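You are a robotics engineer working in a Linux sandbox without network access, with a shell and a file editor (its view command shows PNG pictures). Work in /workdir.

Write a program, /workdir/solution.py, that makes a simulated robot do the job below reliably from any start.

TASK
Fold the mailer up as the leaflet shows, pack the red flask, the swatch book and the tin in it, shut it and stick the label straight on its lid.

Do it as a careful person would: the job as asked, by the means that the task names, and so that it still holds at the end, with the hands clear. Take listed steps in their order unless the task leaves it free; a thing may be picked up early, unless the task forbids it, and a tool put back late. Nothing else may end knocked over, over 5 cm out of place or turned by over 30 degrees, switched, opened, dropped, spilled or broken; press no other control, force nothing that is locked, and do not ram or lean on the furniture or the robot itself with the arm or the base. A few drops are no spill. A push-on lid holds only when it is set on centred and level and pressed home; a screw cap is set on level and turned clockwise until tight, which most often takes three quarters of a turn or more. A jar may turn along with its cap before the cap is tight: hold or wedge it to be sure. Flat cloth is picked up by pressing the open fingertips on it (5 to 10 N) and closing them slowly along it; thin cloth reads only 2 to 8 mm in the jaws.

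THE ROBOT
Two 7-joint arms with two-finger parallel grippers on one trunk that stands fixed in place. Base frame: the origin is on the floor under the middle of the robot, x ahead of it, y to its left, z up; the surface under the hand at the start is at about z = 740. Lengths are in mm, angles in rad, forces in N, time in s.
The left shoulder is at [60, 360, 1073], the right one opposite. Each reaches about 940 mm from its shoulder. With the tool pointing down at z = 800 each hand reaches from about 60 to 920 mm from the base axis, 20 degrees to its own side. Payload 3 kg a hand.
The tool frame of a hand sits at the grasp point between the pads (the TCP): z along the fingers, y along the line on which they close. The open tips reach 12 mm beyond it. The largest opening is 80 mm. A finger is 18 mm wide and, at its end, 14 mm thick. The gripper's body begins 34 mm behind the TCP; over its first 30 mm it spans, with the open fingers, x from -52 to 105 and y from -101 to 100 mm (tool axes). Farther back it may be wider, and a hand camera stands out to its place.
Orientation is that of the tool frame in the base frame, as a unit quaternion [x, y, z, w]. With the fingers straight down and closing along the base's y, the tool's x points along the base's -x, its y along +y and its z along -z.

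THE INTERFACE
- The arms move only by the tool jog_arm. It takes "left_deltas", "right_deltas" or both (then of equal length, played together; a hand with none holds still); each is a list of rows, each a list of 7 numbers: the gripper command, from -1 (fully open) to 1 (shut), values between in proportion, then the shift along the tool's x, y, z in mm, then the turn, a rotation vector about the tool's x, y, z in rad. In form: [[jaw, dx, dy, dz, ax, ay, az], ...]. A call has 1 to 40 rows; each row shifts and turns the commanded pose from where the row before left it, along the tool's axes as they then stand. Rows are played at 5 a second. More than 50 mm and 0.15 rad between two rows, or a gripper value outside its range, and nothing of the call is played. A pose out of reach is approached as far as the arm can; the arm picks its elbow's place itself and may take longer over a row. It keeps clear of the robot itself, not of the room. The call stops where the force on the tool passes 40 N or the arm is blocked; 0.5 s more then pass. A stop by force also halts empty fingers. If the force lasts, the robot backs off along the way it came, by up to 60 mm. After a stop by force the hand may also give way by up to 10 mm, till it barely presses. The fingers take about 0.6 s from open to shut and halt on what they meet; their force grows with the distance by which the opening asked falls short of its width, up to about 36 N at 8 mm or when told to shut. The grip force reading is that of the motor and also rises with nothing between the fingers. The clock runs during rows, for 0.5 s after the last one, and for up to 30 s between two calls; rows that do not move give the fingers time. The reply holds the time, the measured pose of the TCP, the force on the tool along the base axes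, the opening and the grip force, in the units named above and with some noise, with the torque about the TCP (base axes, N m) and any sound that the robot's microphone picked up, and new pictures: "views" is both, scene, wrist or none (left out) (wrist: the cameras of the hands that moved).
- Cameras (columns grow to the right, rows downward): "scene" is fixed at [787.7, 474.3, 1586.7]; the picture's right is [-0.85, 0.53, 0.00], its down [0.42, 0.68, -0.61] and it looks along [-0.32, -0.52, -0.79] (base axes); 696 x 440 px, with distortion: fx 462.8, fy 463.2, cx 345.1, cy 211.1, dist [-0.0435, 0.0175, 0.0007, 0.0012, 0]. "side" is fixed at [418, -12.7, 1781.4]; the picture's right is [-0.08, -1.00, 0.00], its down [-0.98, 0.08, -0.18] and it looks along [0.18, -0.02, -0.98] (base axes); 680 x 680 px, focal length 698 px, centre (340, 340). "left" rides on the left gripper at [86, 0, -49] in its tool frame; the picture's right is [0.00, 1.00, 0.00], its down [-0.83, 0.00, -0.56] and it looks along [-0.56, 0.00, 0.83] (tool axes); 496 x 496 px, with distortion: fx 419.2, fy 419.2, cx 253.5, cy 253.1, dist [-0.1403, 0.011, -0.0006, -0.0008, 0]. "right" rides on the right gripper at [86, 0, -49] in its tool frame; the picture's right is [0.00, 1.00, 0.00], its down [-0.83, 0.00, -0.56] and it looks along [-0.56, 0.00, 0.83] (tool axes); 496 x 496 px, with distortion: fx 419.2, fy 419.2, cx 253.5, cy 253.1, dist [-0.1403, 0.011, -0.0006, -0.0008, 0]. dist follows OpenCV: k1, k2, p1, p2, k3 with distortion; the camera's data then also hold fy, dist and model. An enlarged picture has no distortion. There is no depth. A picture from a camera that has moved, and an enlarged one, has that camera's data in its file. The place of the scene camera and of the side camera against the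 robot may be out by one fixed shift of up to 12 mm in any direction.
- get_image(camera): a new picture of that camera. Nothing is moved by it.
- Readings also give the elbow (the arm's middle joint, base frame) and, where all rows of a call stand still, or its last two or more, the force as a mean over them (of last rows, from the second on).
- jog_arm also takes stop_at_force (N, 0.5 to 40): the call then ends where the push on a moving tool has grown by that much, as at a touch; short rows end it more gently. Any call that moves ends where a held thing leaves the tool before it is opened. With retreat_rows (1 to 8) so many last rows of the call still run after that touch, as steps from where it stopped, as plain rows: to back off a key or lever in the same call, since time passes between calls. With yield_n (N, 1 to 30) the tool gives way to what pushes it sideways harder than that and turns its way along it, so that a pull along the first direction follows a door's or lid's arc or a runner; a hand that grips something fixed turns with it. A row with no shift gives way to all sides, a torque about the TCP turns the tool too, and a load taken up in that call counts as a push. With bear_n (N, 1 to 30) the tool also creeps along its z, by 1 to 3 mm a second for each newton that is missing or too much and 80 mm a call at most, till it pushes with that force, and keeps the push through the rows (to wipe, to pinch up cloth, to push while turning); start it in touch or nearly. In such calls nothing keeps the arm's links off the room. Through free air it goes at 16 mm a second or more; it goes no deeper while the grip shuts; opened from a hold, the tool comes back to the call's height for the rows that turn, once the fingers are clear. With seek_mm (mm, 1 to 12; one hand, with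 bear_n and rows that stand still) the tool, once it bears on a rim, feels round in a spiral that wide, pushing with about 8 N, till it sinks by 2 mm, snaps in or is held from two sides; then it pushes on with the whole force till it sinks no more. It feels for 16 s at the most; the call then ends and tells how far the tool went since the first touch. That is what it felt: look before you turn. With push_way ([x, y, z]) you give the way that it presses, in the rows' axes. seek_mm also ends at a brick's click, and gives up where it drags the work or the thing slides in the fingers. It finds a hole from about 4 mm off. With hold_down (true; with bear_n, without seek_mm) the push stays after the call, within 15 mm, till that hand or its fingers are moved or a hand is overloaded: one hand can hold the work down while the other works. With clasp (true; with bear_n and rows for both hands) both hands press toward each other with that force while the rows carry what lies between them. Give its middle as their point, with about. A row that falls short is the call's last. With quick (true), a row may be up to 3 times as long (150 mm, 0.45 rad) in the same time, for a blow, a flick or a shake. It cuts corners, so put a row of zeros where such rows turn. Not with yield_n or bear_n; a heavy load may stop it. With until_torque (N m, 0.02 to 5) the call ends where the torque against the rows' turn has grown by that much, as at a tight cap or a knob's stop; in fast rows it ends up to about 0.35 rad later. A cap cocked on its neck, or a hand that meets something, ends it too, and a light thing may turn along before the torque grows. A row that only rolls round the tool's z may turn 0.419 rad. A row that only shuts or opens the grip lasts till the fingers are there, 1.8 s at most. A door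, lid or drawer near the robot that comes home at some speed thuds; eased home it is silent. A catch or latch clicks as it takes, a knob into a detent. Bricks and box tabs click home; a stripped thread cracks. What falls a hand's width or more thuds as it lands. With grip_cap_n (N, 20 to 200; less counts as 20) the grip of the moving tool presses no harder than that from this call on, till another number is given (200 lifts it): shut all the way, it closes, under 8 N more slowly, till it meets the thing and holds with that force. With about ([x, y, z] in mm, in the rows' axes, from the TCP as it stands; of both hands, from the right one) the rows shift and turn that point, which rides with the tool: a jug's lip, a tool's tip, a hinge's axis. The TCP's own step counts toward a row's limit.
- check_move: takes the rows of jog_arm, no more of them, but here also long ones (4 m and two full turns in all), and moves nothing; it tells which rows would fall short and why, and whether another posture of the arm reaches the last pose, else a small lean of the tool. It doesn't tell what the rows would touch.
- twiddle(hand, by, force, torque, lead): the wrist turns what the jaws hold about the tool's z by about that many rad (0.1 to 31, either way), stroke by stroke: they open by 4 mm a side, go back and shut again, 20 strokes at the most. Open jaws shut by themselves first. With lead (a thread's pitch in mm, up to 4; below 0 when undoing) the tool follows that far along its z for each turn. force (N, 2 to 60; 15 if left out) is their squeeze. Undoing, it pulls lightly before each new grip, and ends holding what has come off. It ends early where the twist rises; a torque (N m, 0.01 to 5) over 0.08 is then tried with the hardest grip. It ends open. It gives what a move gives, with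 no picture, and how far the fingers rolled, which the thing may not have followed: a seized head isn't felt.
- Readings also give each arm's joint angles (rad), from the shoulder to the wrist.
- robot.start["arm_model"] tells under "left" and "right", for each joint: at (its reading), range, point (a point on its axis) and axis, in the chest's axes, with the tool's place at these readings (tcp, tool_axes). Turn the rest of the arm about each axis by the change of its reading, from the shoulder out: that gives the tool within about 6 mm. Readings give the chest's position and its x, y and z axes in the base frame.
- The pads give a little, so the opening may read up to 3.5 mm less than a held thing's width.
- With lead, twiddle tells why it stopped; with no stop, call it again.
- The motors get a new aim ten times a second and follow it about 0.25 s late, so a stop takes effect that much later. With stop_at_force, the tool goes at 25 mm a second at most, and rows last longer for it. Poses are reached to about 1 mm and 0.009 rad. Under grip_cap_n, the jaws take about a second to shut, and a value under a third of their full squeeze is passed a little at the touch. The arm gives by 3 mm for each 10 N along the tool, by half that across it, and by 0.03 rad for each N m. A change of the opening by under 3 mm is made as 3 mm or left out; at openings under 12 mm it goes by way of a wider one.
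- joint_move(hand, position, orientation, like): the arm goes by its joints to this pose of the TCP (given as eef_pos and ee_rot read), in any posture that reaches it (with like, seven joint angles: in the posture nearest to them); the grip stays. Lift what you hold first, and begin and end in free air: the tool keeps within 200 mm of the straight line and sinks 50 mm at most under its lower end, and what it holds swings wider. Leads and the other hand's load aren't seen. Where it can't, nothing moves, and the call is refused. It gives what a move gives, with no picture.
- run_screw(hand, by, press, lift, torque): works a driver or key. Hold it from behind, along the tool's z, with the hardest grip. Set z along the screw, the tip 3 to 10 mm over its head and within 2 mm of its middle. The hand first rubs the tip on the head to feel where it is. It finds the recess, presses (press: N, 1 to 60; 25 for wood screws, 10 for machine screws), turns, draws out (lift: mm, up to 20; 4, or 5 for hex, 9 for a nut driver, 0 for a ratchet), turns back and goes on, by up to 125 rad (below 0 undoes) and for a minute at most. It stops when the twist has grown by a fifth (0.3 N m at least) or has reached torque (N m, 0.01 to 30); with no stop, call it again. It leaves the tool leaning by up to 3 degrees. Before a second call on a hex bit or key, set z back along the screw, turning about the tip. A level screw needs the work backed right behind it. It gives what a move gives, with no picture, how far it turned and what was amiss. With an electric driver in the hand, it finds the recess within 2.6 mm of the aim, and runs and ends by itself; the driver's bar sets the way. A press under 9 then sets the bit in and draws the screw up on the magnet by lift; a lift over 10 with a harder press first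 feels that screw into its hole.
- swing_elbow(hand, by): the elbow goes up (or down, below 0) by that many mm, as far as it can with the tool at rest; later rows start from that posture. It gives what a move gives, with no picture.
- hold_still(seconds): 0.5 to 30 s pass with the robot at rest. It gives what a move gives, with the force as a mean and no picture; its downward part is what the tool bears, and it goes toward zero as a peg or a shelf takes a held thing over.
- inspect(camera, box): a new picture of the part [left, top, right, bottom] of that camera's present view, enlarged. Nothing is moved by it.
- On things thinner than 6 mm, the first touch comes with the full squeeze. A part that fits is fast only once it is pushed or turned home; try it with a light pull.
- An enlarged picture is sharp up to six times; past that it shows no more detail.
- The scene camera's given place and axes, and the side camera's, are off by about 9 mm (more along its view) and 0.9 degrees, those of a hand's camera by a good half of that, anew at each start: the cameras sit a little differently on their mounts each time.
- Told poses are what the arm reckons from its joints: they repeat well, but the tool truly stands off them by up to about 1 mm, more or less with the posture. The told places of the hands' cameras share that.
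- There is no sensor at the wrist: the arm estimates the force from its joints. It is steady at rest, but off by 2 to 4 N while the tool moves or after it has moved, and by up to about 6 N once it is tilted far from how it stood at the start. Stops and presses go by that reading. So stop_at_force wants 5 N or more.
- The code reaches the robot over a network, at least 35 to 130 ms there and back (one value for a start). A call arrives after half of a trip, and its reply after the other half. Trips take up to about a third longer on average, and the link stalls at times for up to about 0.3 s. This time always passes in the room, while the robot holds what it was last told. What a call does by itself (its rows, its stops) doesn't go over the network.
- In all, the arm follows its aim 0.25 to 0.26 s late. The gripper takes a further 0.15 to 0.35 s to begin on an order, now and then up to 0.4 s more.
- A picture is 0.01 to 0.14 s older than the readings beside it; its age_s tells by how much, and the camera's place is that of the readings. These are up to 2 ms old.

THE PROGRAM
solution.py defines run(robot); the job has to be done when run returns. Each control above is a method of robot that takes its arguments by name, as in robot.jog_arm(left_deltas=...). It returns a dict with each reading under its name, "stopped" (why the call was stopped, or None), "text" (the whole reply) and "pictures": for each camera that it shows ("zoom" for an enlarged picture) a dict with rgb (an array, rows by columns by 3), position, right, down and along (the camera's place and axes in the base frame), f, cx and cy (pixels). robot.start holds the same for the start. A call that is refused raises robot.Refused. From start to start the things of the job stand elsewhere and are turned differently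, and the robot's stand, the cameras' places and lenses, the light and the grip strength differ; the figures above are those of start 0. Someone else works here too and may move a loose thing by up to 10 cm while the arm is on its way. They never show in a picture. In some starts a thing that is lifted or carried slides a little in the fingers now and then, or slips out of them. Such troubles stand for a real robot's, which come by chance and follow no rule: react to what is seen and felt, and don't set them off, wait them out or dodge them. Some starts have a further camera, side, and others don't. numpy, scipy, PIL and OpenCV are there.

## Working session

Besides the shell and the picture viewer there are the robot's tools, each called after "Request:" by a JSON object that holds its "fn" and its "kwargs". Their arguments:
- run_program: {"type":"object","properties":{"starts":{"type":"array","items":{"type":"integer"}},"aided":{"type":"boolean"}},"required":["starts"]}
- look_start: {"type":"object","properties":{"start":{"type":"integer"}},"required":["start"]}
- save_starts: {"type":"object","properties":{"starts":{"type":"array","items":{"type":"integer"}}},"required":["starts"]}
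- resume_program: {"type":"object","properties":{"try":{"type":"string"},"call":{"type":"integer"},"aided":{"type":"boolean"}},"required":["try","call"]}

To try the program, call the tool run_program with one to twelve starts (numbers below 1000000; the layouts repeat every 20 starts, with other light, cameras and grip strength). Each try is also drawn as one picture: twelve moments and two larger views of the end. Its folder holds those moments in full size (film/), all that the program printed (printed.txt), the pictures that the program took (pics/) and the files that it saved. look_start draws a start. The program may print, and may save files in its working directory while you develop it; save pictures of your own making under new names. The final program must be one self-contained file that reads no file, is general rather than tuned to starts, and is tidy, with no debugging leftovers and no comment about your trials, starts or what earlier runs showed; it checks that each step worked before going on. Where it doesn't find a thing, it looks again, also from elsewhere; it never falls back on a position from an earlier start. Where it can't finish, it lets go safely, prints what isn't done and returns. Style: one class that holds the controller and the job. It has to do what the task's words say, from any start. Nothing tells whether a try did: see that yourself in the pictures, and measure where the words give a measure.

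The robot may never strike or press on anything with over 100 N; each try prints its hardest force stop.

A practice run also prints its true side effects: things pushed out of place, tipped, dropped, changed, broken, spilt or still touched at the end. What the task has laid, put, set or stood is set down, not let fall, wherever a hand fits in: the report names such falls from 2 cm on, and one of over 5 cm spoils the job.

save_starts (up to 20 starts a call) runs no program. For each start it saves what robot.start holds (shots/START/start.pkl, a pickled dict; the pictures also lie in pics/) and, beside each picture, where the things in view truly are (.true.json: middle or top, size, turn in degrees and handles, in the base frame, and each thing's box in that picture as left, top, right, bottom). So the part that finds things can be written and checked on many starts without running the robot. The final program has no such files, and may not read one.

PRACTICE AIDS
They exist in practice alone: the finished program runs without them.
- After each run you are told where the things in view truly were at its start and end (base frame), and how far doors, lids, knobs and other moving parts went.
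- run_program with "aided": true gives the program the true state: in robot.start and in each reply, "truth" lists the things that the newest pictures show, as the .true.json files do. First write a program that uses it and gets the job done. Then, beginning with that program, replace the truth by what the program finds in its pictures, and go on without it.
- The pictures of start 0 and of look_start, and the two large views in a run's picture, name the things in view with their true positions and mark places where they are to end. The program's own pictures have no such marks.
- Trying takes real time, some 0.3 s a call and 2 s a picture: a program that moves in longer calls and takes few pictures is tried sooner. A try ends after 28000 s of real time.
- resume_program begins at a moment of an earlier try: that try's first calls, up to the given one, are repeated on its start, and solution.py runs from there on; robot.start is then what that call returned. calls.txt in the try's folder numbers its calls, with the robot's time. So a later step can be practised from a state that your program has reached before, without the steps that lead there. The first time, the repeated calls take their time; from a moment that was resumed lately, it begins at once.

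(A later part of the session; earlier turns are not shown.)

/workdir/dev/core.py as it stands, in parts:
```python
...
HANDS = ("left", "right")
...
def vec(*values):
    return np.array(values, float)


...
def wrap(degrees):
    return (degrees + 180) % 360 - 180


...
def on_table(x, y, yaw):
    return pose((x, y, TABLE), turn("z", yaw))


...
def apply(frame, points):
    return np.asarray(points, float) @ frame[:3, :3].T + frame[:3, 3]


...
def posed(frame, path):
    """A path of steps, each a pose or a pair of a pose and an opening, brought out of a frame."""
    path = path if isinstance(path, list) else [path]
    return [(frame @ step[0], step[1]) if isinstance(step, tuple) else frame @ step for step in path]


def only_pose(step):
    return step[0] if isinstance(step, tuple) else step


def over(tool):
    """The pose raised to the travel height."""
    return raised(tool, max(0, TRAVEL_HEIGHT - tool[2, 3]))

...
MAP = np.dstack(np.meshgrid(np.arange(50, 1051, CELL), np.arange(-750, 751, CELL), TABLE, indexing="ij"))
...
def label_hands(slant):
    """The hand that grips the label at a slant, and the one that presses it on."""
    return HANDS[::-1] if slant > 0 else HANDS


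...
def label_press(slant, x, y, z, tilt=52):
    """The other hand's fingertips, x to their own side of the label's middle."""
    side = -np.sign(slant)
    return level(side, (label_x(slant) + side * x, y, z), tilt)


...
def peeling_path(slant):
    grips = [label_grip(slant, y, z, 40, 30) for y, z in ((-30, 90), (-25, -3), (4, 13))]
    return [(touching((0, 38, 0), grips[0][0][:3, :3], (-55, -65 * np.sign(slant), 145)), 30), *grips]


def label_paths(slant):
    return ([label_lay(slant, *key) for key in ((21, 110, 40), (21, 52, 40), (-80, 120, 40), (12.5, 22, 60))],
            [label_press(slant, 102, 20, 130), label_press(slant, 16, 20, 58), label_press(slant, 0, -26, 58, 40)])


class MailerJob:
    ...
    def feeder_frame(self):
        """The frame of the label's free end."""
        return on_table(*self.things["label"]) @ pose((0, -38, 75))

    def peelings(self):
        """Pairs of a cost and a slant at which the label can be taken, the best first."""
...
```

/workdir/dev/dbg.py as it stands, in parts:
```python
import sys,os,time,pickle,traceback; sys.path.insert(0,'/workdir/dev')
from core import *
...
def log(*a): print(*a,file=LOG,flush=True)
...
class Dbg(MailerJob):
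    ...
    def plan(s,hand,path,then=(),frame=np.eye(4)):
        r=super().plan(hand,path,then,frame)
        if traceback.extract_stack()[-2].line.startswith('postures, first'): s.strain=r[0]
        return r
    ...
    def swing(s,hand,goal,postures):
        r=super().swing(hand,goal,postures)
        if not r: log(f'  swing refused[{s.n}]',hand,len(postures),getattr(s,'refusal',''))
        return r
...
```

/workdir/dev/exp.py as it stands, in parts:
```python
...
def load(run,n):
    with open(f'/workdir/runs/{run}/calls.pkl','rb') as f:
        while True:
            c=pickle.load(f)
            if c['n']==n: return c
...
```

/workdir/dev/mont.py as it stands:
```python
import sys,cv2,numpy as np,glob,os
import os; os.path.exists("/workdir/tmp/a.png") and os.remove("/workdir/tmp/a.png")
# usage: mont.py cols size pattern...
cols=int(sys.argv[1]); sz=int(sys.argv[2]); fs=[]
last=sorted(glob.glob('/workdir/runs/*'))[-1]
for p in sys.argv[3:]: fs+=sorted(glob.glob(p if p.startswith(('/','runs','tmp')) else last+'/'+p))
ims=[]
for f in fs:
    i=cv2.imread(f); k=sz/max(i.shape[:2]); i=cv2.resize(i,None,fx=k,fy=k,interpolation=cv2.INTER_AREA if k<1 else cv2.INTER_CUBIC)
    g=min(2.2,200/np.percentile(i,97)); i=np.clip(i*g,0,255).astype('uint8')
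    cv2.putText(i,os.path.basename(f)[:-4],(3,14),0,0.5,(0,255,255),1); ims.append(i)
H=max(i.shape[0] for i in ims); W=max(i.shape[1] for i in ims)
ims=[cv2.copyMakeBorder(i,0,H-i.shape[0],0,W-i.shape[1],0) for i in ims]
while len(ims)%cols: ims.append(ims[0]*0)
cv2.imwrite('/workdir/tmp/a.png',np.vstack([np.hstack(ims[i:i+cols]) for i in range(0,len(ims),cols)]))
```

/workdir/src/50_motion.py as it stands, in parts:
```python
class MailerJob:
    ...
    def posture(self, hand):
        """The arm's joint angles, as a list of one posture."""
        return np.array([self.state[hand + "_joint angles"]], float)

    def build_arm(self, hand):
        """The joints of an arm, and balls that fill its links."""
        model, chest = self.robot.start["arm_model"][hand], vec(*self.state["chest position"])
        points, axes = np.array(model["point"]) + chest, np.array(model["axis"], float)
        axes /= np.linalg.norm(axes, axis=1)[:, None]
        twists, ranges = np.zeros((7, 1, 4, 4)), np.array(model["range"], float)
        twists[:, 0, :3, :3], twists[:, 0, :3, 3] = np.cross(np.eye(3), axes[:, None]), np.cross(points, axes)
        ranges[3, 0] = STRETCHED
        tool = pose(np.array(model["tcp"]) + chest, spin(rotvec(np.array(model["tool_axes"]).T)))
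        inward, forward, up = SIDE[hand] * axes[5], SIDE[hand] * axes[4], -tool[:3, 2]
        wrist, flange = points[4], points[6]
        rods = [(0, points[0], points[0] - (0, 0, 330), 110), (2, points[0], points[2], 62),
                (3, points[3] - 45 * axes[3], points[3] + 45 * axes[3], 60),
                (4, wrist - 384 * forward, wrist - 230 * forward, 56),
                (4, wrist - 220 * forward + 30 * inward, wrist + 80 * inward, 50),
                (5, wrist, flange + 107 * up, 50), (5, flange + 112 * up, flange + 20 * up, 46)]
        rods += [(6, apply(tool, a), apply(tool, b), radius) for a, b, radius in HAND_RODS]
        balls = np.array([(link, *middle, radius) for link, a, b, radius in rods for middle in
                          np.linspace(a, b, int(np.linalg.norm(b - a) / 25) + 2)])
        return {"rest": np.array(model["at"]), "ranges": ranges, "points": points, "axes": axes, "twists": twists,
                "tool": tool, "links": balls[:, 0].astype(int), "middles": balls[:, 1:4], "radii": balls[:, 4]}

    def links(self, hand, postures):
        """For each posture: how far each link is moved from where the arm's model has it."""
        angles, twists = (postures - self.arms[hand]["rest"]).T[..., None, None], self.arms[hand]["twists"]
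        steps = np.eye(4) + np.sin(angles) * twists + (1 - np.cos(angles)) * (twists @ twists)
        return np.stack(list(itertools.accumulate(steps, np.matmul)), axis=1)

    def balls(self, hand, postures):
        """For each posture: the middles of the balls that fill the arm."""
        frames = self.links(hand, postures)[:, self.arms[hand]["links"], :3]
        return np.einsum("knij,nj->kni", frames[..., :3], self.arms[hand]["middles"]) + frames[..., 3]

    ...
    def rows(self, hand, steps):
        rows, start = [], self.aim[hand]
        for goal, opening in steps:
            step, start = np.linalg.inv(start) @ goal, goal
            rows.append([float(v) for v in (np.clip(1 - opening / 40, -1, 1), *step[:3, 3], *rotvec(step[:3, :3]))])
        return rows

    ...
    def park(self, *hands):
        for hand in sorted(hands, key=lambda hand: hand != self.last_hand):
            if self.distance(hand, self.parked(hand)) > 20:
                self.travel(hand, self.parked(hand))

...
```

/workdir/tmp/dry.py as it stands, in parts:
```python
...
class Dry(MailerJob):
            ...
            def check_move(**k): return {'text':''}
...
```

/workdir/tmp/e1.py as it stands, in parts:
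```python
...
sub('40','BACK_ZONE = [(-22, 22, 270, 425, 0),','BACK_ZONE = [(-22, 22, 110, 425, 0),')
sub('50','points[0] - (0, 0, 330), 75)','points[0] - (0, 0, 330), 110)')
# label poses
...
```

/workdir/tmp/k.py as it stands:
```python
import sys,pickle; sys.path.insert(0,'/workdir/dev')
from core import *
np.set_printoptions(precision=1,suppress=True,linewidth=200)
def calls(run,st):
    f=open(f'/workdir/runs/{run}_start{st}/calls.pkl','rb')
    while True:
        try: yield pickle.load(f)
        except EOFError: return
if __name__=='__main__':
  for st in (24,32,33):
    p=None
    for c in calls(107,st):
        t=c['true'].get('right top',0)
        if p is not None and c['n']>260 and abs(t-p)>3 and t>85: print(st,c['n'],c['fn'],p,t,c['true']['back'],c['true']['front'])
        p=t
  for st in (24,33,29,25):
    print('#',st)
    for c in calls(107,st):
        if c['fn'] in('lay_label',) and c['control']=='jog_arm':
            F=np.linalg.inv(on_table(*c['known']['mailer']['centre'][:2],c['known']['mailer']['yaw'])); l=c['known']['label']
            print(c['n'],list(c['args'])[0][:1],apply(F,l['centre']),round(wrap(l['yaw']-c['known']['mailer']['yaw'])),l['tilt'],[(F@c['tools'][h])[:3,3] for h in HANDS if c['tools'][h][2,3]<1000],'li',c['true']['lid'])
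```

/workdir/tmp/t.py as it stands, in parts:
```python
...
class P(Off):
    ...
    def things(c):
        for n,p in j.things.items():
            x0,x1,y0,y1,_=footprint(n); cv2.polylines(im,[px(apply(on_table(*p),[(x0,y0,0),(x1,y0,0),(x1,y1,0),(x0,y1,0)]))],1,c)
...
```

```bash
cd /workdir; grep -E "~\[|!!|TROUBLE|strain" runs/107_start{23,26,28,29,31,34}/log.txt | grep -vE "click|left the tool" | awk -F'[][]' '$2>500' | cut -c1-230; cat > tmp/k4.py <<'EOF'
import sys; sys.path.insert(0,'/workdir/tmp')
from dry import *
from k import calls
np.set_printoptions(precision=2,suppress=True,linewidth=200)
for st in map(int,sys.argv[1:]):
    j=Dry(st%20 if st%20!=14 else 1); print('#',st)
    for c in calls(107,st):
        if c['fn'] in('peel_label',) and c['control']!='get_image':
            A,B=(j.balls(h,c['joints'][h][None])[0] for h in HANDS); r=j.arms['left']['radii']; L=j.arms['left']['links']
            D=cdist(A,B)-r[:,None]-r; i,k=np.unravel_index(D.argmin(),D.shape)
            sh=j.arms['right']['points'][0]; a=np.argmin(np.linalg.norm(A[:,:2]-sh[:2],axis=1)-r)
            print(c['n'],'gap %.0f'%D.min(),'links',L[i],L[k],A[i].round(),r[i],B[k].round(),'tool',c['tools']['left'][:3,3].round(),'R',c['joints']['right'])
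EOF
python tmp/k4.py 23 26 28 34
```

```text
runs/107_start23/log.txt:  ~[509] left hand out of reach, approached as far as the arm can: row 1 (row 1: the arm would meet the other arm; short by 18.0 mm and 0.105 rad)
runs/107_start23/log.txt:  ~[510] left hand out of reach, approached as far as the arm can: row 1 (row 1: the arm would meet the other arm; short by 19.0 mm and 0.105 rad)
runs/107_start23/log.txt:  ~[511] left hand out of reach, approached as far as the arm can: row 1 (row 1: the arm would meet the other arm; short by 19.0 mm and 0.105 rad)
runs/107_start23/log.txt:  ~[512] left hand out of reach, approached as far as the arm can: row 1 (row 1: the arm would meet the other arm; short by 19.0 mm and 0.105 rad)
runs/107_start23/log.txt:  ~[513] left hand out of reach, approached as far as the arm can: row 1 (row 1: the arm would meet the other arm; short by 19.0 mm and 0.105 rad)
runs/107_start23/log.txt:[513] t=1022 TROUBLE a path is out of reach | tu=91 li=88 rwi=94 ll=98 ba=91 lwi=96 rbe=90 lbe=90 rwa=90 rl=101 rt=78 lwa=90 lt=82 fr=89 rfe=90 lfe=90 err [-0.4  0.4  0.3]
runs/107_start23/log.txt:  ~[520] left hand out of reach, approached as far as the arm can: row 1 (row 1: the arm would meet the other arm; short by 16.0 mm and 0.087 rad)
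runs/107_start23/log.txt:  ~[521] left hand out of reach, approached as far as the arm can: row 1 (row 1: the arm would meet the other arm; short by 18.0 mm and 0.105 rad)
runs/107_start23/log.txt:  ~[522] left hand out of reach, approached as far as the arm can: row 1 (row 1: the arm would meet the other arm; short by 18.0 mm and 0.105 rad)
runs/107_start23/log.txt:  ~[523] left hand out of reach, approached as far as the arm can: row 1 (row 1: the arm would meet the other arm; short by 18.0 mm and 0.105 rad)
runs/107_start23/log.txt:  ~[524] left hand out of reach, approached as far as the arm can: row 1 (row 1: the arm would meet the other arm; short by 18.0 mm and 0.105 rad)
runs/107_start23/log.txt:[524] t=1043 TROUBLE a path is out of reach | tu=91 li=88 rwi=94 ll=98 ba=91 lwi=96 rbe=90 lbe=90 rwa=90 rl=101 rt=78 lwa=90 lt=82 fr=89 rfe=90 lfe=90 err [-0.4  0.4  0.3]
runs/107_start26/log.txt:  ~[535] left hand out of reach, approached as far as the arm can: row 4 (row 4: joint 2, 7 at its end (1 is at the shoulder); short by 5.0 mm and 0.087 rad)
runs/107_start26/log.txt:  ~[536] left hand out of reach, approached as far as the arm can: row 1 (row 1: joint 2, 7 at its end (1 is at the shoulder); short by 4.0 mm and 0.105 rad)
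runs/107_start26/log.txt:  ~[537] left hand out of reach, approached as far as the arm can: row 1 (row 1: joint 2, 7 at its end (1 is at the shoulder); short by 3.0 mm and 0.087 rad)
runs/107_start26/log.txt:  ~[538] left hand out of reach, approached as far as the arm can: row 1 (row 1: joint 2, 7 at its end (1 is at the shoulder); short by 3.0 mm and 0.087 rad)
runs/107_start26/log.txt:  ~[539] left hand out of reach, approached as far as the arm can: row 1 (row 1: joint 2, 7 at its end (1 is at the shoulder); short by 2.0 mm and 0.087 rad)
runs/107_start26/log.txt:[539] t=1077 TROUBLE a path is out of reach | rwi=96 rbe=90 rl=99 rt=81 rwa=90 li=89 ba=91 tu=91 rfe=90 lbe=90 lwi=96 lwa=90 lt=81 ll=98 fr=89 lfe=90 err [ 0.3  0.1 -0.2]
runs/107_start28/log.txt:  ~[570] right hand out of reach, approached as far as the arm can: row 4 (row 4: the arm would meet the other arm; short by 12.0 mm and 0.087 rad)
runs/107_start29/log.txt:  ~[547] left hand out of reach, approached as far as the arm can: row 15 (row 15: joint 2, 7 at its end (1 is at the shoulder); short by 2.0 mm and 0.052 rad)
runs/107_start31/log.txt:  ~[528] left hand out of reach, approached as far as the arm can: row 2 (row 2: joint 2, 7 at its end (1 is at the shoulder); short by 2.0 mm and 0.07 rad)
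runs/107_start31/log.txt:  ~[529] left hand out of reach, approached as far as the arm can: row 1 (row 1: joint 2, 7 at its end (1 is at the shoulder); short by 3.0 mm and 0.087 rad)
runs/107_start31/log.txt:  ~[530] left hand out of reach, approached as far as the arm can: row 1 (row 1: joint 2, 7 at its end (1 is at the shoulder); short by 3.0 mm and 0.07 rad)
runs/107_start31/log.txt:  ~[531] left hand out of reach, approached as far as the arm can: row 1 (row 1: joint 2, 7 at its end (1 is at the shoulder); short by 2.0 mm and 0.07 rad)
runs/107_start31/log.txt:  ~[532] left hand out of reach, approached as far as the arm can: row 1 (row 1: joint 2, 7 at its end (1 is at the shoulder); short by 2.0 mm and 0.07 rad)
runs/107_start31/log.txt:[532] t=1048 TROUBLE a path is out of reach | ll=97 lt=82 lwa=90 lfe=90 rl=101 rt=78 rbe=90 rwa=90 lbe=90 rwi=95 rfe=90 ba=91 li=79 fr=90 lwi=99 tu=98 err [ 0.4  0.9 -0.3]
runs/107_start34/log.txt:[591] t=1199 TROUBLE the mailer isn't seen as expected l:[290 -42 204] F[-1  3  2] o0 | rwi=94 tu=91 li=89 rbe=90 ba=91 lwi=97 rwa=90 rt=80 lbe=90 lwa=90 lt=81 fr=89 ll=99 rl=99 lfe=90 rfe=90 err [-0.5 -0.
# 23
508 gap 37 links 5 0 [ 193. -215. 1088.] 50.0 [  60. -360. 1073.] tool [ 363. -300. 1006.] R [-0.36 -0.26  0.04  2.47  0.01  0.94 -0.33]
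509 gap 38 links 5 0 [ 195. -216. 1089.] 50.0 [  60. -360. 1073.] tool [ 363. -303. 1007.] R [-0.36 -0.26  0.04  2.47  0.01  0.94 -0.33]
510 gap 38 links 5 0 [ 195. -216. 1089.] 50.0 [  60. -360. 1073.] tool [ 363. -303. 1007.] R [-0.36 -0.26  0.04  2.47  0.01  0.94 -0.33]
511 gap 37 links 5 0 [ 194. -216. 1089.] 50.0 [  60. -360. 1073.] tool [ 363. -303. 1007.] R [-0.36 -0.26  0.04  2.47  0.01  0.94 -0.33]
512 gap 37 links 5 0 [ 194. -216. 1089.] 50.0 [  60. -360. 1073.] tool [ 363. -303. 1007.] R [-0.36 -0.26  0.04  2.47  0.01  0.94 -0.33]
513 gap 37 links 5 0 [ 194. -216. 1089.] 50.0 [  60. -360. 1073.] tool [ 363. -303. 1007.] R [-0.36 -0.26  0.04  2.47  0.01  0.94 -0.33]
519 gap 41 links 5 0 [ 194. -211. 1086.] 50.0 [  60. -360. 1073.] tool [ 363. -299. 1006.] R [-0.36 -0.26  0.04  2.47  0.01  0.93 -0.33]
520 gap 37 links 5 0 [ 192. -214. 1086.] 50.0 [  60. -360. 1073.] tool [ 361. -303. 1006.] R [-0.36 -0.26  0.04  2.47  0.01  0.93 -0.33]
521 gap 37 links 5 0 [ 192. -214. 1086.] 50.0 [  60. -360. 1073.] tool [ 361. -303. 1006.] R [-0.36 -0.26  0.04  2.47  0.01  0.93 -0.33]
522 gap 37 links 5 0 [ 192. -214. 1086.] 50.0 [  60. -360. 1073.] tool [ 361. -303. 1006.] R [-0.36 -0.26  0.04  2.47  0.01  0.93 -0.33]
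523 gap 37 links 5 0 [ 192. -214. 1086.] 50.0 [  60. -360. 1073.] tool [ 361. -303. 1006.] R [-0.36 -0.26  0.04  2.47  0.01  0.93 -0.33]
524 gap 37 links 5 0 [ 192. -214. 1086.] 50.0 [  60. -360. 1073.] tool [ 361. -303. 1006.] R [-0.36 -0.26  0.04  2.47  0.01  0.93 -0.33]
# 26
518 gap -15 links 6 0 [ 172. -333. 1071.] 20.0 [  60. -360. 1073.] tool [ 255. -312. 1005.] R [-0.36 -0.26  0.04  2.47  0.02  0.93 -0.33]
519 gap -15 links 6 0 [ 172. -333. 1026.] 20.0 [  60. -360. 1026.] tool [ 255. -312.  961.] R [-0.36 -0.26  0.04  2.47  0.02  0.93 -0.33]
521 gap -5 links 6 0 [ 184. -374.  888.] 20.0 [  60. -360.  885.] tool [ 267. -354.  823.] R [-0.36 -0.26  0.04  2.47  0.02  0.93 -0.33]
522 gap 20 links 6 0 [ 208. -379.  888.] 20.0 [  60. -360.  885.] tool [ 292. -358.  823.] R [-0.36 -0.26  0.04  2.47  0.02  0.93 -0.33]
523 gap 24 links 6 0 [ 213. -379.  903.] 20.0 [  60. -360.  908.] tool [ 296. -359.  839.] R [-0.36 -0.26  0.04  2.47  0.02  0.93 -0.33]
524 gap 15 links 6 0 [ 203. -378.  897.] 20.0 [  60. -360.  908.] tool [ 287. -357.  832.] R [-0.36 -0.26  0.04  2.47  0.02  0.93 -0.33]
525 gap 34 links 6 0 [ 203. -268.  922.] 26.0 [  60. -360.  932.] tool [ 308. -362.  906.] R [-0.36 -0.26  0.04  2.47  0.02  0.93 -0.33]
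526 gap -14 links 6 0 [ 172. -333. 1029.] 20.0 [  60. -360. 1026.] tool [ 256. -312.  963.] R [-0.36 -0.26  0.04  2.47  0.02  0.93 -0.33]
# 28
558 gap 50 links 5 0 [ 239. -257. 1113.] 50.0 [  60. -360. 1073.] tool [ 354. -390. 1005.] R [-0.36 -0.26  0.04  2.47  0.01  0.94 -0.34]
559 gap 48 links 5 0 [ 240. -256. 1071.] 50.0 [  60. -360. 1073.] tool [ 354. -390.  962.] R [-0.36 -0.26  0.04  2.47  0.01  0.94 -0.34]
561 gap 45 links 5 0 [ 255. -296.  933.] 50.0 [  60. -360.  931.] tool [ 369. -430.  824.] R [-0.36 -0.26  0.04  2.47  0.01  0.94 -0.34]
562 gap 68 links 5 0 [ 280. -299.  932.] 50.0 [  60. -360.  931.] tool [ 394. -433.  824.] R [-0.36 -0.26  0.04  2.47  0.01  0.94 -0.34]
563 gap 72 links 5 0 [ 283. -300.  948.] 50.0 [  60. -360.  955.] tool [ 398. -434.  839.] R [-0.36 -0.26  0.04  2.47  0.01  0.94 -0.34]
564 gap 63 links 5 0 [ 274. -299.  938.] 50.0 [  60. -360.  931.] tool [ 389. -433.  830.] R [-0.36 -0.26  0.04  2.47  0.01  0.94 -0.34]
565 gap 55 links 6 6 [ 422. -401.  994.] 31.0 [ 480. -429. 1092.] tool [ 409. -435.  906.] R [-0.36 -0.26  0.04  2.47  0.01  0.94 -0.34]
566 gap 48 links 5 0 [ 240. -255. 1072.] 50.0 [  60. -360. 1073.] tool [ 354. -389.  963.] R [-0.36 -0.26  0.04  2.47  0.01  0.94 -0.34]
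# 34
582 gap 179 links 6 6 [ 457. -189. 1081.] 31.0 [ 480. -428. 1091.] tool [ 416. -228. 1005.] R [-0.36 -0.26  0.04  2.48  0.01  0.93 -0.33]
583 gap 189 links 6 6 [ 458. -188. 1020.] 31.0 [ 480. -428. 1091.] tool [ 415. -227.  944.] R [-0.36 -0.26  0.04  2.48  0.01  0.93 -0.33]
585 gap 128 links 6 0 [ 303. -274.  892.] 20.0 [  60. -360.  884.] tool [ 376. -313.  823.] R [-0.36 -0.26  0.04  2.48  0.01  0.93 -0.33]
586 gap 148 links 6 0 [ 327. -283.  892.] 20.0 [  60. -360.  884.] tool [ 399. -323.  823.] R [-0.36 -0.26  0.04  2.48  0.01  0.93 -0.33]
587 gap 150 links 6 0 [ 330. -284.  907.] 20.0 [  60. -360.  908.] tool [ 402. -325.  838.] R [-0.36 -0.26  0.04  2.48  0.01  0.93 -0.33]
588 gap 144 links 6 0 [ 322. -281.  898.] 20.0 [  60. -360.  908.] tool [ 394. -321.  829.] R [-0.36 -0.26  0.04  2.48  0.01  0.93 -0.33]
589 gap 115 links 6 6 [ 455. -292.  980.] 31.0 [ 480. -427. 1091.] tool [ 414. -331.  904.] R [-0.36 -0.26  0.04  2.48  0.01  0.93 -0.33]
590 gap 187 links 6 6 [ 458. -190. 1021.] 31.0 [ 480. -427. 1091.] tool [ 416. -228.  944.] R [-0.36 -0.26  0.04  2.48  0.01  0.93 -0.33]
```

```bash
cd /workdir; cat > tmp/k5.py <<'EOF'
import sys; sys.path.insert(0,'/workdir/tmp')
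from dry import *
from k import calls
import re,glob
np.set_printoptions(precision=0,suppress=True,linewidth=220)
j=Dry(1)
def segs(h,q):
    F=j.links(h,q[None])[0]; a=j.arms[h]; P=[apply(F[max(i-1,0)] if i else np.eye(4),a['points'][i]) for i in range(7)]
    T=F[-1]@a['tool']; fl=apply(T,(0,0,-105)); 
    pts=[P[0]-(0,0,333),P[0],P[3],P[4],P[6],T[:3,3]]
    return [np.linspace(x,y,25) for x,y in zip(pts,pts[1:])],pts
names=['col','up','fore','wr','hand']
ok=np.full((5,5),999.); rows=[]
for run in (101,107):
  for d in sorted(glob.glob(f'/workdir/runs/{run}_start*')):
    st=d.split('start')[1]; bad={int(m) for m in re.findall(r'~\[(\d+)\].*meet the other arm',open(d+'/log.txt').read())}
    j=Dry(int(st)%20 if int(st)%20!=14 else 1)
    last=None
    for c in calls(run,st):
        if c['control'] not in('jog_arm','joint_move'): continue
        (A,pa),(B,pb)=(segs(h,c['joints'][h]) for h in HANDS)
        D=np.array([[cdist(a,b).min() for b in B] for a in A])
        if c['n'] in bad:
            if last!=c['n']-1: print(run,st,c['n'],c['fn'],'\n',D, '\n',np.array(pa).ravel(),np.array(pb).ravel())
            last=c['n']
        elif not any(abs(c['n']-b)<3 for b in bad): ok=np.minimum(ok,D)
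print(ok)
EOF
python tmp/k5.py
```

```text
107 23 509 peel_label 
 [[720. 720. 787. 912. 957.]
 [495. 465. 490. 716. 798.]
 [284. 280. 331. 376. 423.]
 [244. 245. 296. 305. 311.]
 [244. 245. 288. 260. 230.]] 
 [  60.  360.  740.   60.  360. 1073.  -39.   96. 1238.  244. -149. 1119.  282. -260. 1047.  364. -302. 1007.] [  60. -360.  740.   60. -360. 1073.   58. -356. 1400.  397. -472. 1238.  480. -500. 1131.  480. -500. 1031.]
107 23 520 peel_label 
 [[720. 720. 787. 912. 957.]
 [489. 465. 495. 722. 803.]
 [283. 281. 344. 387. 431.]
 [240. 242. 298. 308. 313.]
 [240. 242. 289. 262. 232.]] 
 [  60.  360.  740.   60.  360. 1073.  -53.   92. 1222.  239. -143. 1106.  279. -260. 1044.  360. -303. 1005.] [  60. -360.  740.   60. -360. 1073.   59. -356. 1400.  398. -471. 1237.  481. -500. 1130.  480. -500. 1030.]
107 24 378 outlooks 
 [[720. 653. 613. 635. 656.]
 [715. 551. 508. 538. 605.]
 [725. 474. 223. 223. 288.]
 [747. 486. 163. 149. 165.]
 [745. 525. 162. 113. 113.]] 
 [  60.  360.  740.   60.  360. 1073.  170.  322. 1378.  527.  163. 1335.  610.  130. 1230.  614.  135. 1130.] [  60. -360.  740.   60. -360. 1073.  231. -223. 1315.  550.  -20. 1209.  625.   26. 1102.  625.   26. 1002.]
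107 28 570 outlooks 
 [[720. 720. 716. 713. 712.]
 [515. 488. 408. 416. 452.]
 [294. 294. 205. 169. 148.]
 [243. 250. 207. 169. 148.]
 [243. 250. 300. 257. 202.]] 
 [  60.  360.  740.   60.  360. 1073.  162.  110. 1257.  315. -215. 1099.  300. -324. 1015.  355. -389.  962.] [  60. -360.  740.   60. -360. 1073.   17. -364. 1397.  377. -244. 1295.  461. -221. 1187.  462. -228. 1087.]
[[720. 408. 258. 243. 243.]
 [397. 355. 251. 242. 243.]
 [228. 224. 188. 146. 146.]
 [174. 184. 147. 134. 115.]
 [174. 184. 148. 114.  36.]]
```

```bash
cd /workdir; cat > tmp/e2.py <<'EOF'
import sys; sys.path.insert(0,'/workdir/dev'); from ed import *
sub('50','points[0] - (0, 0, 330), 110)','points[0] - (0, 0, 330), 75)')
sub('45',', label_press(slant, 0, -26, 58, 40)])','])')
EOF
python tmp/e2.py; cat > solution.py <<'EOF'
import sys; sys.path.insert(0,'/workdir/dev')
from dbg import *
def run(robot):
    b=Dbg(robot); t=b.known['label']; b.things['label']=vec(*t['centre'][:2],t['yaw']); b.room=np.full(MAP.shape[:2],999.)
    b.park(*HANDS); F=b.feeder_frame(); log('label',b.things['label'])
    def chk(hand,path):
        steps=[(only_pose(p),30) for p in path]
        r=robot.check_move(**{hand+'_deltas':b.rows(hand,steps)}); return r['text'].replace('\n',' ')[:330]
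    for cost,slant in b.peelings():
        hand=label_hands(slant)[0]; path=posed(F,peeling_path(slant)); log('slant',slant,'cost',np.round(cost))
        if np.isinf(cost): continue
        log('   top :',chk(hand,[over(path[0][0])])); log('   grip:',chk(hand,[path[2]]))
        ok=b.swing(hand,over(path[0][0]),b.plan(hand,path)[1]); log('   swing',ok,b.posture(hand)[0])
        if ok: log('   path:',chk(hand,path+[path[1]])); b.park(hand)
EOF
```

```text
(no output)
```

Request:
{"fn": "run_program", "kwargs": {"starts": [23,26,28], "aided": true}}

```text
start 23: the program ran to its end; ended at 24 s after 33 calls; force stops 0; side effects: none; picture: runs/108_start23/film.png
truly, at the start (base frame, mm): mailer middle [446.0, -42.0, 742.0], turned -106.0 degrees; red flask middle [393.0, 159.0, 749.0], turned 132.0 degrees; mailer inside top [450.0, -43.0, 743.0], turned -106.0 degrees; swatch book middle [437.0, 349.0, 748.0], turned 164.0 degrees; tin middle [550.0, 257.0, 749.0], turned -60.0 degrees; label middle [455.0, -382.0, 815.0], turned -53.0 degrees; mailer leaflet middle [829.0, -165.0, 873.0], turned -97.0 degrees; mailer tuck flap middle [682.0, -109.0, 741.0], turned to -0.0 degrees (shut 90.0, open 0.0); mailer lid middle [606.0, -87.0, 742.0], turned to 0.0 degrees (shut 90.0, open 0.0); mailer right lid wing middle [579.0, -186.0, 742.0], turned to 0.0 degrees (shut 90.0, open 0.0); mailer left inner wall middle [496.0, 133.0, 742.0], turned to 0.0 degrees (shut 90.0, open 0.0); mailer back wall middle [527.0, -65.0, 742.0], turned to -0.1 degrees (shut 90.0, open 0.0); mailer left lid wing middle [635.0, 10.0, 742.0], turned to 0.0 degrees (shut 90.0, open 0.0); short divider middle [600.0, 650.0, 768.0], turned -90.0 degrees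; short divider middle [570.0, 650.0, 768.0], turned -90.0 degrees; mailer right back ear middle [494.0, -175.0, 742.0], turned to -0.0 degrees (shut 90.0, open 0.0)
truly, at the end (base frame, mm): mailer middle [446.0, -42.0, 742.0], turned -106.0 degrees; red flask middle [393.0, 159.0, 749.0], turned 132.0 degrees; mailer inside top [450.0, -43.0, 743.0], turned -106.0 degrees; swatch book middle [437.0, 349.0, 748.0], turned 164.0 degrees; tin middle [550.0, 257.0, 749.0], turned -60.0 degrees; label middle [455.0, -382.0, 815.0], turned -53.0 degrees; case cover middle [413.0, 650.0, 788.0], turned -90.0 degrees; label feeder middle [491.0, -355.0, 777.0], turned -53.0 degrees; long divider middle [630.0, 650.0, 768.0], turned -90.0 degrees; long divider middle [660.0, 650.0, 768.0], turned -90.0 degrees; white plug middle [564.0, -720.0, 747.0], turned -90.0 degrees; white lead middle [435.0, -745.0, 743.0]; white plug middle [564.0, -770.0, 747.0], turned -90.0 degrees; mailer right inner wall middle [396.0, -217.0, 742.0], turned to 0.0 degrees (shut 90.0, open 0.0); mailer right wall top middle [404.0, -188.0, 742.0], turned to -0.0 degrees (shut 90.0, open 0.0); mailer right back ear middle [494.0, -175.0, 742.0], turned to -0.0 degrees (shut 90.0, open 0.0)
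truly, parts that move: mailer tuck flap turns from 90 (shut) to 0 (open) degrees: -0 at the start, -0 to -0 on the way, -0 at the end; mailer lid turns from 90 (shut) to 0 (open) degrees: 0 at the start, 0 to 0 on the way, 0 at the end; mailer right lid wing turns from 90 (shut) to 0 (open) degrees: 0 at the start, 0 to 0 on the way, 0 at the end; mailer left inner wall turns from 90 (shut) to 0 (open) degrees: 0 at the start, 0 to 0 on the way, 0 at the end; mailer back wall turns from 90 (shut) to 0 (open) degrees: -0.1 at the start, -0.1 to -0.1 on the way, -0.1 at the end; mailer left lid wing turns from 90 (shut) to 0 (open) degrees: 0 at the start, 0 to 0 on the way, 0 at the end; mailer right back ear turns from 90 (shut) to 0 (open) degrees: -0 at the start, -0 to -0 on the way, -0 at the end; mailer right inner wall turns from 90 (shut) to 0 (open) degrees: 0 at the start, 0 to 0 on the way, 0 at the end

start 26: the program ran to its end; ended at 3 s after 2 calls; force stops 0; side effects: none; picture: runs/108_start26/film.png
truly, at the start (base frame, mm): mailer middle [372.0, -3.0, 741.0], turned -82.0 degrees; red flask middle [372.0, 249.0, 749.0], turned 68.0 degrees; mailer inside top [376.0, -3.0, 743.0], turned -82.0 degrees; swatch book middle [538.0, 309.0, 748.0], turned 114.0 degrees; tin middle [430.0, 347.0, 749.0], turned 151.0 degrees; label middle [320.0, -363.0, 815.0], turned -101.0 degrees; mailer right lid wing middle [552.0, -81.0, 741.0], turned to 0.0 degrees (shut 90.0, open 0.0); mailer right back ear middle [469.0, -106.0, 741.0], turned to 0.0 degrees (shut 90.0, open 0.0); mailer right inner wall middle [397.0, -184.0, 741.0], turned to 0.0 degrees (shut 90.0, open 0.0); mailer leaflet middle [785.0, -106.0, 873.0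], turned -91.0 degrees; mailer right wall top middle [393.0, -154.0, 741.0], turned to 0.0 degrees (shut 90.0, open 0.0); mailer right outer wall middle [388.0, -123.0, 741.0], turned to -0.0 degrees (shut 90.0, open 0.0); mailer lid middle [537.0, 20.0, 741.0], turned to -0.0 degrees (shut 90.0, open 0.0); mailer back wall middle [455.0, 8.0, 741.0], turned to -0.0 degrees (shut 90.0, open 0.0); mailer tuck flap middle [615.0, 30.0, 741.0], turned to -0.0 degrees (shut 90.0, open 0.0); mailer right front ear middle [306.0, -128.0, 741.0], turned to -0.0 degrees (shut 90.0, open 0.0)
truly, at the end (base frame, mm): mailer middle [372.0, -3.0, 741.0], turned -82.0 degrees; red flask middle [372.0, 249.0, 749.0], turned 68.0 degrees; mailer inside top [376.0, -3.0, 743.0], turned -82.0 degrees; swatch book middle [538.0, 309.0, 748.0], turned 114.0 degrees; tin middle [430.0, 347.0, 749.0], turned 151.0 degrees; label middle [320.0, -363.0, 815.0], turned -101.0 degrees; label feeder middle [364.0, -372.0, 777.0], turned -101.0 degrees; short divider middle [490.0, 700.0, 768.0], turned -90.0 degrees; short divider middle [520.0, 700.0, 768.0], turned -90.0 degrees; white plug middle [514.0, -670.0, 747.0], turned -90.0 degrees; case cover middle [363.0, 700.0, 788.0], turned -90.0 degrees; short divider middle [550.0, 700.0, 768.0], turned -90.0 degrees; long divider middle [580.0, 700.0, 768.0], turned -90.0 degrees; long divider middle [610.0, 700.0, 768.0], turned -90.0 degrees; white lead middle [385.0, -695.0, 743.0]; white plug middle [514.0, -720.0, 747.0], turned -90.0 degrees
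truly, parts that move: mailer right lid wing turns from 90 (shut) to 0 (open) degrees: 0 at the start, 0 to 0 on the way, 0 at the end; mailer right back ear turns from 90 (shut) to 0 (open) degrees: 0 at the start, 0 to 0 on the way, 0 at the end; mailer right inner wall turns from 90 (shut) to 0 (open) degrees: 0 at the start, 0 to 0 on the way, 0 at the end; mailer right wall top turns from 90 (shut) to 0 (open) degrees: 0 at the start, 0 to 0 on the way, 0 at the end; mailer right outer wall turns from 90 (shut) to 0 (open) degrees: -0 at the start, -0 to -0 on the way, -0 at the end; mailer lid turns from 90 (shut) to 0 (open) degrees: -0 at the start, -0 to -0 on the way, -0 at the end; mailer back wall turns from 90 (shut) to 0 (open) degrees: -0 at the start, -0 to -0 on the way, -0 at the end; mailer tuck flap turns from 90 (shut) to 0 (open) degrees: -0 at the start, -0 to -0 on the way, -0 at the end

start 28: the program ran to its end; ended at 40 s after 27 calls; force stops 0; side effects: none; picture: runs/108_start28/film.png
truly, at the start (base frame, mm): mailer middle [395.0, -37.0, 742.0], turned -104.0 degrees; red flask middle [326.0, 192.0, 749.0], turned -82.0 degrees; mailer inside top [399.0, -38.0, 743.0], turned -104.0 degrees; swatch book middle [539.0, 206.0, 748.0], turned -167.0 degrees; tin middle [553.0, 74.0, 749.0], turned -110.0 degrees; label middle [421.0, -436.0, 815.0], turned -97.0 degrees; label feeder middle [466.0, -442.0, 777.0], turned -97.0 degrees; mailer right lid wing middle [533.0, -176.0, 742.0], turned to 0.0 degrees (shut 90.0, open 0.0); mailer left inner wall middle [438.0, 140.0, 742.0], turned to 0.0 degrees (shut 90.0, open 0.0); mailer right back ear middle [448.0, -168.0, 742.0], turned to -0.0 degrees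 (shut 90.0, open 0.0); mailer left wall top middle [431.0, 111.0, 742.0], turned to -0.0 degrees (shut 90.0, open 0.0); mailer left back ear middle [503.0, 55.0, 742.0], turned to -0.0 degrees (shut 90.0, open 0.0); mailer left outer wall middle [424.0, 81.0, 742.0], turned to 0.0 degrees (shut 90.0, open 0.0); mailer tuck flap middle [633.0, -95.0, 741.0], turned to -0.0 degrees (shut 90.0, open 0.0); mailer left lid wing middle [582.0, 22.0, 742.0], turned to 0.0 degrees (shut 90.0, open 0.0); mailer lid middle [556.0, -76.0, 742.0], turned to 0.0 degrees (shut 90.0, open 0.0)
truly, at the end (base frame, mm): mailer middle [395.0, -37.0, 742.0], turned -104.0 degrees; red flask middle [326.0, 192.0, 749.0], turned -82.0 degrees; mailer inside top [399.0, -38.0, 743.0], turned -104.0 degrees; swatch book middle [539.0, 206.0, 748.0], turned -167.0 degrees; tin middle [553.0, 74.0, 749.0], turned -110.0 degrees; label middle [421.0, -436.0, 815.0], turned -97.0 degrees; label feeder middle [466.0, -442.0, 777.0], turned -97.0 degrees; short divider middle [490.0, 600.0, 768.0], turned -90.0 degrees; short divider middle [520.0, 600.0, 768.0], turned -90.0 degrees; case cover middle [363.0, 600.0, 788.0], turned -90.0 degrees; short divider middle [550.0, 600.0, 768.0], turned -90.0 degrees; long divider middle [580.0, 600.0, 768.0], turned -90.0 degrees; long divider middle [610.0, 600.0, 768.0], turned -90.0 degrees; mailer right inner wall middle [351.0, -213.0, 742.0], turned to 0.0 degrees (shut 90.0, open 0.0); mailer right lid wing middle [533.0, -176.0, 742.0], turned to 0.0 degrees (shut 90.0, open 0.0); mailer right back ear middle [448.0, -168.0, 742.0], turned to -0.0 degrees (shut 90.0, open 0.0)
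truly, parts that move: mailer right lid wing turns from 90 (shut) to 0 (open) degrees: 0 at the start, 0 to 0 on the way, 0 at the end; mailer left inner wall turns from 90 (shut) to 0 (open) degrees: 0 at the start, 0 to 0 on the way, 0 at the end; mailer right back ear turns from 90 (shut) to 0 (open) degrees: -0 at the start, -0 to -0 on the way, -0 at the end; mailer left wall top turns from 90 (shut) to 0 (open) degrees: -0 at the start, -0 to -0 on the way, -0 at the end; mailer left back ear turns from 90 (shut) to 0 (open) degrees: -0 at the start, -0 to -0 on the way, -0 at the end; mailer left outer wall turns from 90 (shut) to 0 (open) degrees: 0 at the start, 0 to 0 on the way, 0 at the end; mailer tuck flap turns from 90 (shut) to 0 (open) degrees: -0 at the start, -0 to -0 on the way, -0 at the end; mailer left lid wing turns from 90 (shut) to 0 (open) degrees: 0 at the start, 0 to 0 on the way, 0 at the end
```

```bash
cd /workdir; for s in 23 26 28; do cat runs/108_start$s/log.txt | cut -c1-300; cat runs/108_start$s/printed.txt | head -5; done
```

```text
label [ 455. -382.  -53.]
slant 50 cost 2.0
   top : every row is in reach
   grip: every row is in reach
   swing True [-0.7  0.1  0.1  2.2  0.7  1.7 -0.4]
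   path: every row is in reach
slant 43 cost 22.0
   top : every row is in reach
   grip: every row is in reach
   swing True [-0.7  0.  -0.   2.4  0.8  1.6 -0.5]
   path: every row is in reach
slant 58 cost 37.0
   top : every row is in reach
   grip: every row is in reach
   swing True [-0.6  0.3 -0.   2.   0.7  1.9 -0.4]
   path: every row is in reach
slant -50 cost 82.0
   top : left hand would fall short: row 1 (row 1: the arm would meet the other arm; short by 139.0 mm and 0.332 rad; no clear posture reaches the last pose from here; it does with the tool turned by [-0.087, 0.087, -0.227] rad about the base axes)
   grip: left hand would fall short: row 1 (row 1: joint 5, 6 at its end (1 is at the shoulder); short by 92.0 mm and 0.192 rad; another posture of the arm reaches the last pose)
  swing refused[9] left 20 it found no way there; nothing moved
   swing False [-0.4 -0.3  0.   2.5  0.   0.9 -0.3]
slant -43 cost 151.0
   top : left hand would fall short: row 1 (row 1: the arm would meet the other arm; short by 158.0 mm and 0.367 rad; no clear posture reaches the last pose from here; it does with the tool turned by [0.0, 0.227, -0.122] rad about the base axes)
   grip: left hand would fall short: row 1 (row 1: joint 5, 6 at its end (1 is at the shoulder); short by 123.0 mm and 0.262 rad; another posture of the arm reaches the last pose)
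  swing refused[9] left 20 it found no way there; nothing moved
   swing False [-0.4 -0.3  0.   2.5  0.   0.9 -0.3]
slant 65 cost 180.0
   top : every row is in reach
   grip: every row is in reach
   swing True [-0.6  0.4  0.   1.9  0.7  2.  -0.4]
   path: every row is in reach
label [ 320. -363. -101.]
slant -50 cost inf
slant -43 cost inf
slant 43 cost inf
slant 50 cost inf
slant 58 cost inf
slant 65 cost inf
label [ 421. -436.  -97.]
slant 58 cost 92.0
   top : every row is in reach
   grip: every row is in reach
   swing True [-1.4 -0.2  0.3  2.7  1.   1.6 -0.4]
   path: every row is in reach
slant 50 cost 132.0
   top : every row is in reach
   grip: every row is in reach
   swing True [-1.4 -0.4  0.4  2.8  1.1  1.6 -0.4]
   path: every row is in reach
slant -43 cost 144.0
   top : every row is in reach
   grip: every row is in reach
   swing True [ 1.7  0.8 -0.6  1.3  2.5 -0.1  0.1]
   path: every row is in reach
slant 65 cost 178.0
   top : every row is in reach
   grip: every row is in reach
   swing True [-0.6 -0.  -0.4  2.5  0.9  1.7 -0.4]
   path: every row is in reach
slant -50 cost 208.0
   top : every row is in reach
   grip: every row is in reach
   swing True [ 1.9  0.8 -0.9  1.6  2.5  0.2  0.2]
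   path: every row is in reach
slant 43 cost inf
```

```bash
cd /workdir; python - <<'EOF'
import pickle
for st in (23,24,25,26,28,29,31,32,33,34,36):
    try: n,d=pickle.load(open(f'runs/107_start{st}/state14.pkl','rb')); print(st,d['slant'],d['things']['label'].round(),d['place'].round())
    except Exception as e: print(st,e)
import json,glob
for st in range(20):
    for f in glob.glob(f'shots/{st}/pics/*scene.true.json'):
        t=json.load(open(f)); t=t if isinstance(t,list) else t.get('things',t)
        print(st,[(x['centre'][:2],x['yaw']) for x in t if x['name']=='label'],end='; ')
EOF
python - <<'EOF'
import sys; sys.path.insert(0,'/workdir/tmp')
from k import *
for st in (26,28,34):
    print('#',st)
    for c in calls(107,st):
        if c['fn'] in('lay_label',) and c['control']=='jog_arm':
            F=np.linalg.inv(on_table(*c['known']['mailer']['centre'][:2],c['known']['mailer']['yaw'])); l=c['known']['label']
            print(c['n'],list(c['args'])[0][:1],apply(F,l['centre']),round(wrap(l['yaw']-c['known']['mailer']['yaw'])),l['tilt'],[(F@c['tools'][h])[:3,3] for h in HANDS if c['tools'][h][2,3]<1000],'li',c['true']['lid'])
EOF
```

```text
23 [Errno 2] No such file or directory: 'runs/107_start23/state14.pkl'
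24 65 [ 508. -447.  298.] [533.  13. -93.]
25 35 [ 510. -330.  283.] [ 400.  119. -114.]
26 -35 [ 320. -364.  259.] [ 485.   84. -106.]
28 -35 [ 422. -436.  263.] [439. -95. -78.]
29 -58 [ 544. -384.  306.] [533.  60. -99.]
31 -50 [ 506. -382.  285.] [ 569.    2. -101.]
32 65 [ 301. -288.  304.] [462.  60. -93.]
33 65 [ 556. -351.  247.] [539.  25. -94.]
34 -58 [ 424. -335.  245.] [471.  61. -93.]
36 65 [ 537. -234.  239.] [484. 109. -85.]
0 [([671.0, -326.0], -122.0)]; 1 [([436.0, -345.0], -89.0)]; 2 [([554.0, -430.0], -94.0)]; 3 [([455.0, -382.0], -53.0)]; 4 [([509.0, -448.0], -61.0)]; 5 [([510.0, -332.0], -77.0)]; 6 [([320.0, -363.0], -101.0)]; 7 [([461.0, -338.0], -77.0)]; 8 [([421.0, -436.0], -97.0)]; 9 [([544.0, -384.0], -53.0)]; 10 [([673.0, -353.0], -72.0)]; 11 [([506.0, -383.0], -75.0)]; 12 [([301.0, -288.0], -55.0)]; 13 [([555.0, -352.0], -113.0)]; 14 [([424.0, -334.0], -115.0)]; 15 [([498.0, -296.0], -93.0)]; 16 [([537.0, -234.0], -121.0)]; 17 [([553.0, -294.0], -108.0)]; 18 [([451.0, -357.0], -65.0)]; 19 [([512.0, -343.0], -105.0)]; # 26
534 l [ 99.4   1.5 258. ] -19 46 [] li 88.6
535 l [ 63.9   5.8 250. ] -13 36 [] li 88.6
536 l [ 61.7   6.2 250. ] -13 36 [] li 88.6
537 l [ 59.5   6.6 250. ] -13 36 [] li 88.6
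538 l [ 57.   8. 250.] -13 36 [] li 88.6
539 l [ 54.8   8.4 250. ] -13 36 [] li 88.6
548 l [ 22.2   9.5 139. ] 1 44 [array([ 21.8, -20.5, 166.8])] li 88.6
549 l [21.6  8.3 90. ] 1 44 [array([ 21.5, -20.8, 118. ])] li 88.6
550 l [22.4  5.4 67. ] 1 3 [array([ 20.8, -27.5,  79.4])] li 91.3
552 r [22.4  5.4 66. ] 0 2 [array([ 20.7, -27.8,  79.2]), array([128.8,  22.7, 143.8])] li 91.3
553 r [22.4  5.4 66. ] 0 2 [array([ 20.7, -27.9,  79.3]), array([35.1, 22.2, 76.8])] li 91.3
554 r [22.4  5.4 66. ] 0 2 [array([ 20.7, -27.9,  79.2]), array([35.4, 21.8, 71. ])] li 91.4
555 l [22.4  5.4 66. ] 0 2 [array([ 21.4, -20.3,  82.6]), array([35.3, 22. , 71. ])] li 91.4
556 l [21.8  0.  61. ] 0 2 [array([ 21. , -35.2,  81. ]), array([35.3, 22. , 71. ])] li 91.4
557 l [22.1 -0.9 56. ] 0 2 [array([ 21.7, -45.2,  81.1]), array([35.3, 22. , 71. ])] li 91.5
558 l [22.1 -0.9 56. ] 0 2 [array([  21.8, -122.8,  190.9]), array([35.2, 22.1, 71. ])] li 91.5
# 28
575 l [ 20.7   5.8 141. ] 0 44 [array([ 22.3, -20.4, 165.9])] li 89.8
576 l [20.7  5.8 93. ] 0 44 [array([ 22.3, -21.1, 118.3])] li 89.8
577 l [20.6  0.7 68. ] 0 3 [array([ 22.2, -30.1,  78.1])] li 90.2
579 r [20.6  0.7 68. ] 0 1 [array([ 22.1, -30.4,  78.6]), array([129.2,  20. , 143.7])] li 89.8
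580 r [20.6  0.7 68. ] 0 1 [array([ 22. , -30.4,  78.6]), array([35.9, 19.4, 77.2])] li 89.8
581 r [20.6  0.7 67. ] 0 2 [array([ 22.1, -30.5,  77.7]), array([35.9, 19.8, 71.2])] li 90.5
582 l [21.   2.7 67. ] 0 2 [array([ 21.8, -22.5,  82.3]), array([35.9, 20.7, 70.8])] li 91.2
583 l [20.7 -3.4 62. ] 0 2 [array([ 21.8, -36.9,  80.2]), array([35.9, 20.7, 70.8])] li 91.2
584 l [20.5 -4.4 56. ] 0 2 [array([ 21.9, -47.1,  80.3]), array([35.9, 20.7, 70.8])] li 91.2
585 l [20.5 -4.4 56. ] 0 2 [array([  22.3, -125.4,  190.5]), array([35.9, 20.8, 70.8])] li 91.4
# 34
602 l [ 21.8   5.1 141. ] -1 44 [array([ 22.6, -20.5, 165.5])] li 89.0
603 l [22.7  6.2 92. ] -1 44 [array([ 22.9, -20.1, 116.9])] li 89.0
604 l [22.  -0.2 69. ] -1 1 [array([ 22.5, -30.3,  78.3])] li 91.3
606 r [22.   0.8 69. ] -1 1 [array([ 22.6, -30.1,  78.3]), array([130. ,  17.8, 143.2])] li 91.4
607 r [22.   0.8 69. ] -1 1 [array([ 22.6, -30.1,  78.3]), array([36.4, 19. , 77.1])] li 91.4
608 r [22.   0.8 68. ] -1 3 [array([ 22.4, -29.9,  77.4]), array([35.8, 19.7, 71. ])] li 91.5
609 l [22.   0.8 67. ] -1 1 [array([ 22.3, -23.8,  81.4]), array([35.8, 19.7, 70.9])] li 91.5
610 l [22.2 -4.2 63. ] -1 1 [array([ 22.7, -37.9,  79.7]), array([35.8, 19.7, 70.9])] li 91.5
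611 l [21.2 -5.3 56. ] -1 0 [array([ 21.8, -47.9,  79.3]), array([35.8, 19.8, 70.9])] li 91.5
612 l [22.2 -5.2 56. ] -1 2 [array([  21.1, -125.6,  189.2]), array([36.2, 19.9, 70.9])] li 91.5
```

```bash
cd /workdir; ls runs/107_start26/ | head -60 | tr '\n' ' '; ls runs/107_start26/film; python dev/mont.py 2 560 $(ls runs/107_start26/*_snap.jpg | tail -1) $(ls runs/107_start26/film/* | tail -1)
```

```text
calls.pkl calls.txt film film.png log.txt pics printed.txt solution.py state0.pkl state1.pkl state10.pkl state11.pkl state12.pkl state13.pkl state14.pkl state15.pkl state2.pkl state3.pkl state4.pkl state5.pkl state6.pkl state7.pkl state8.pkl state9.pkl trace.txt v019_look.jpg v063_look.jpg v080_look.jpg v128_look.jpg v142_look.jpg v157_look.jpg v164_look.jpg v176_look.jpg v191_look.jpg v198_look.jpg v261_look.jpg v275_look.jpg v282_look.jpg v311_look.jpg v328_look.jpg v350_look.jpg v376_look.jpg v380_look.jpg v420_snap.jpg v424_look.jpg v455_snap.jpg v459_look.jpg v485_snap.jpg v489_look.jpg v510_snap.jpg v513_look.jpg v513_snap.jpg v516_snap.jpg v520_snap.jpg v527_snap.jpg v529_snap.jpg v531_look.jpg v531_snap.jpg v539_trouble.jpg v543_snap.jpg 00_0s.png
01_42s.png
02_82s.png
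03_129s.png
04_184s.png
05_270s.png
06_344s.png
07_492s.png
08_680s.png
09_848s.png
10_994s.png
11_1130s.png
```

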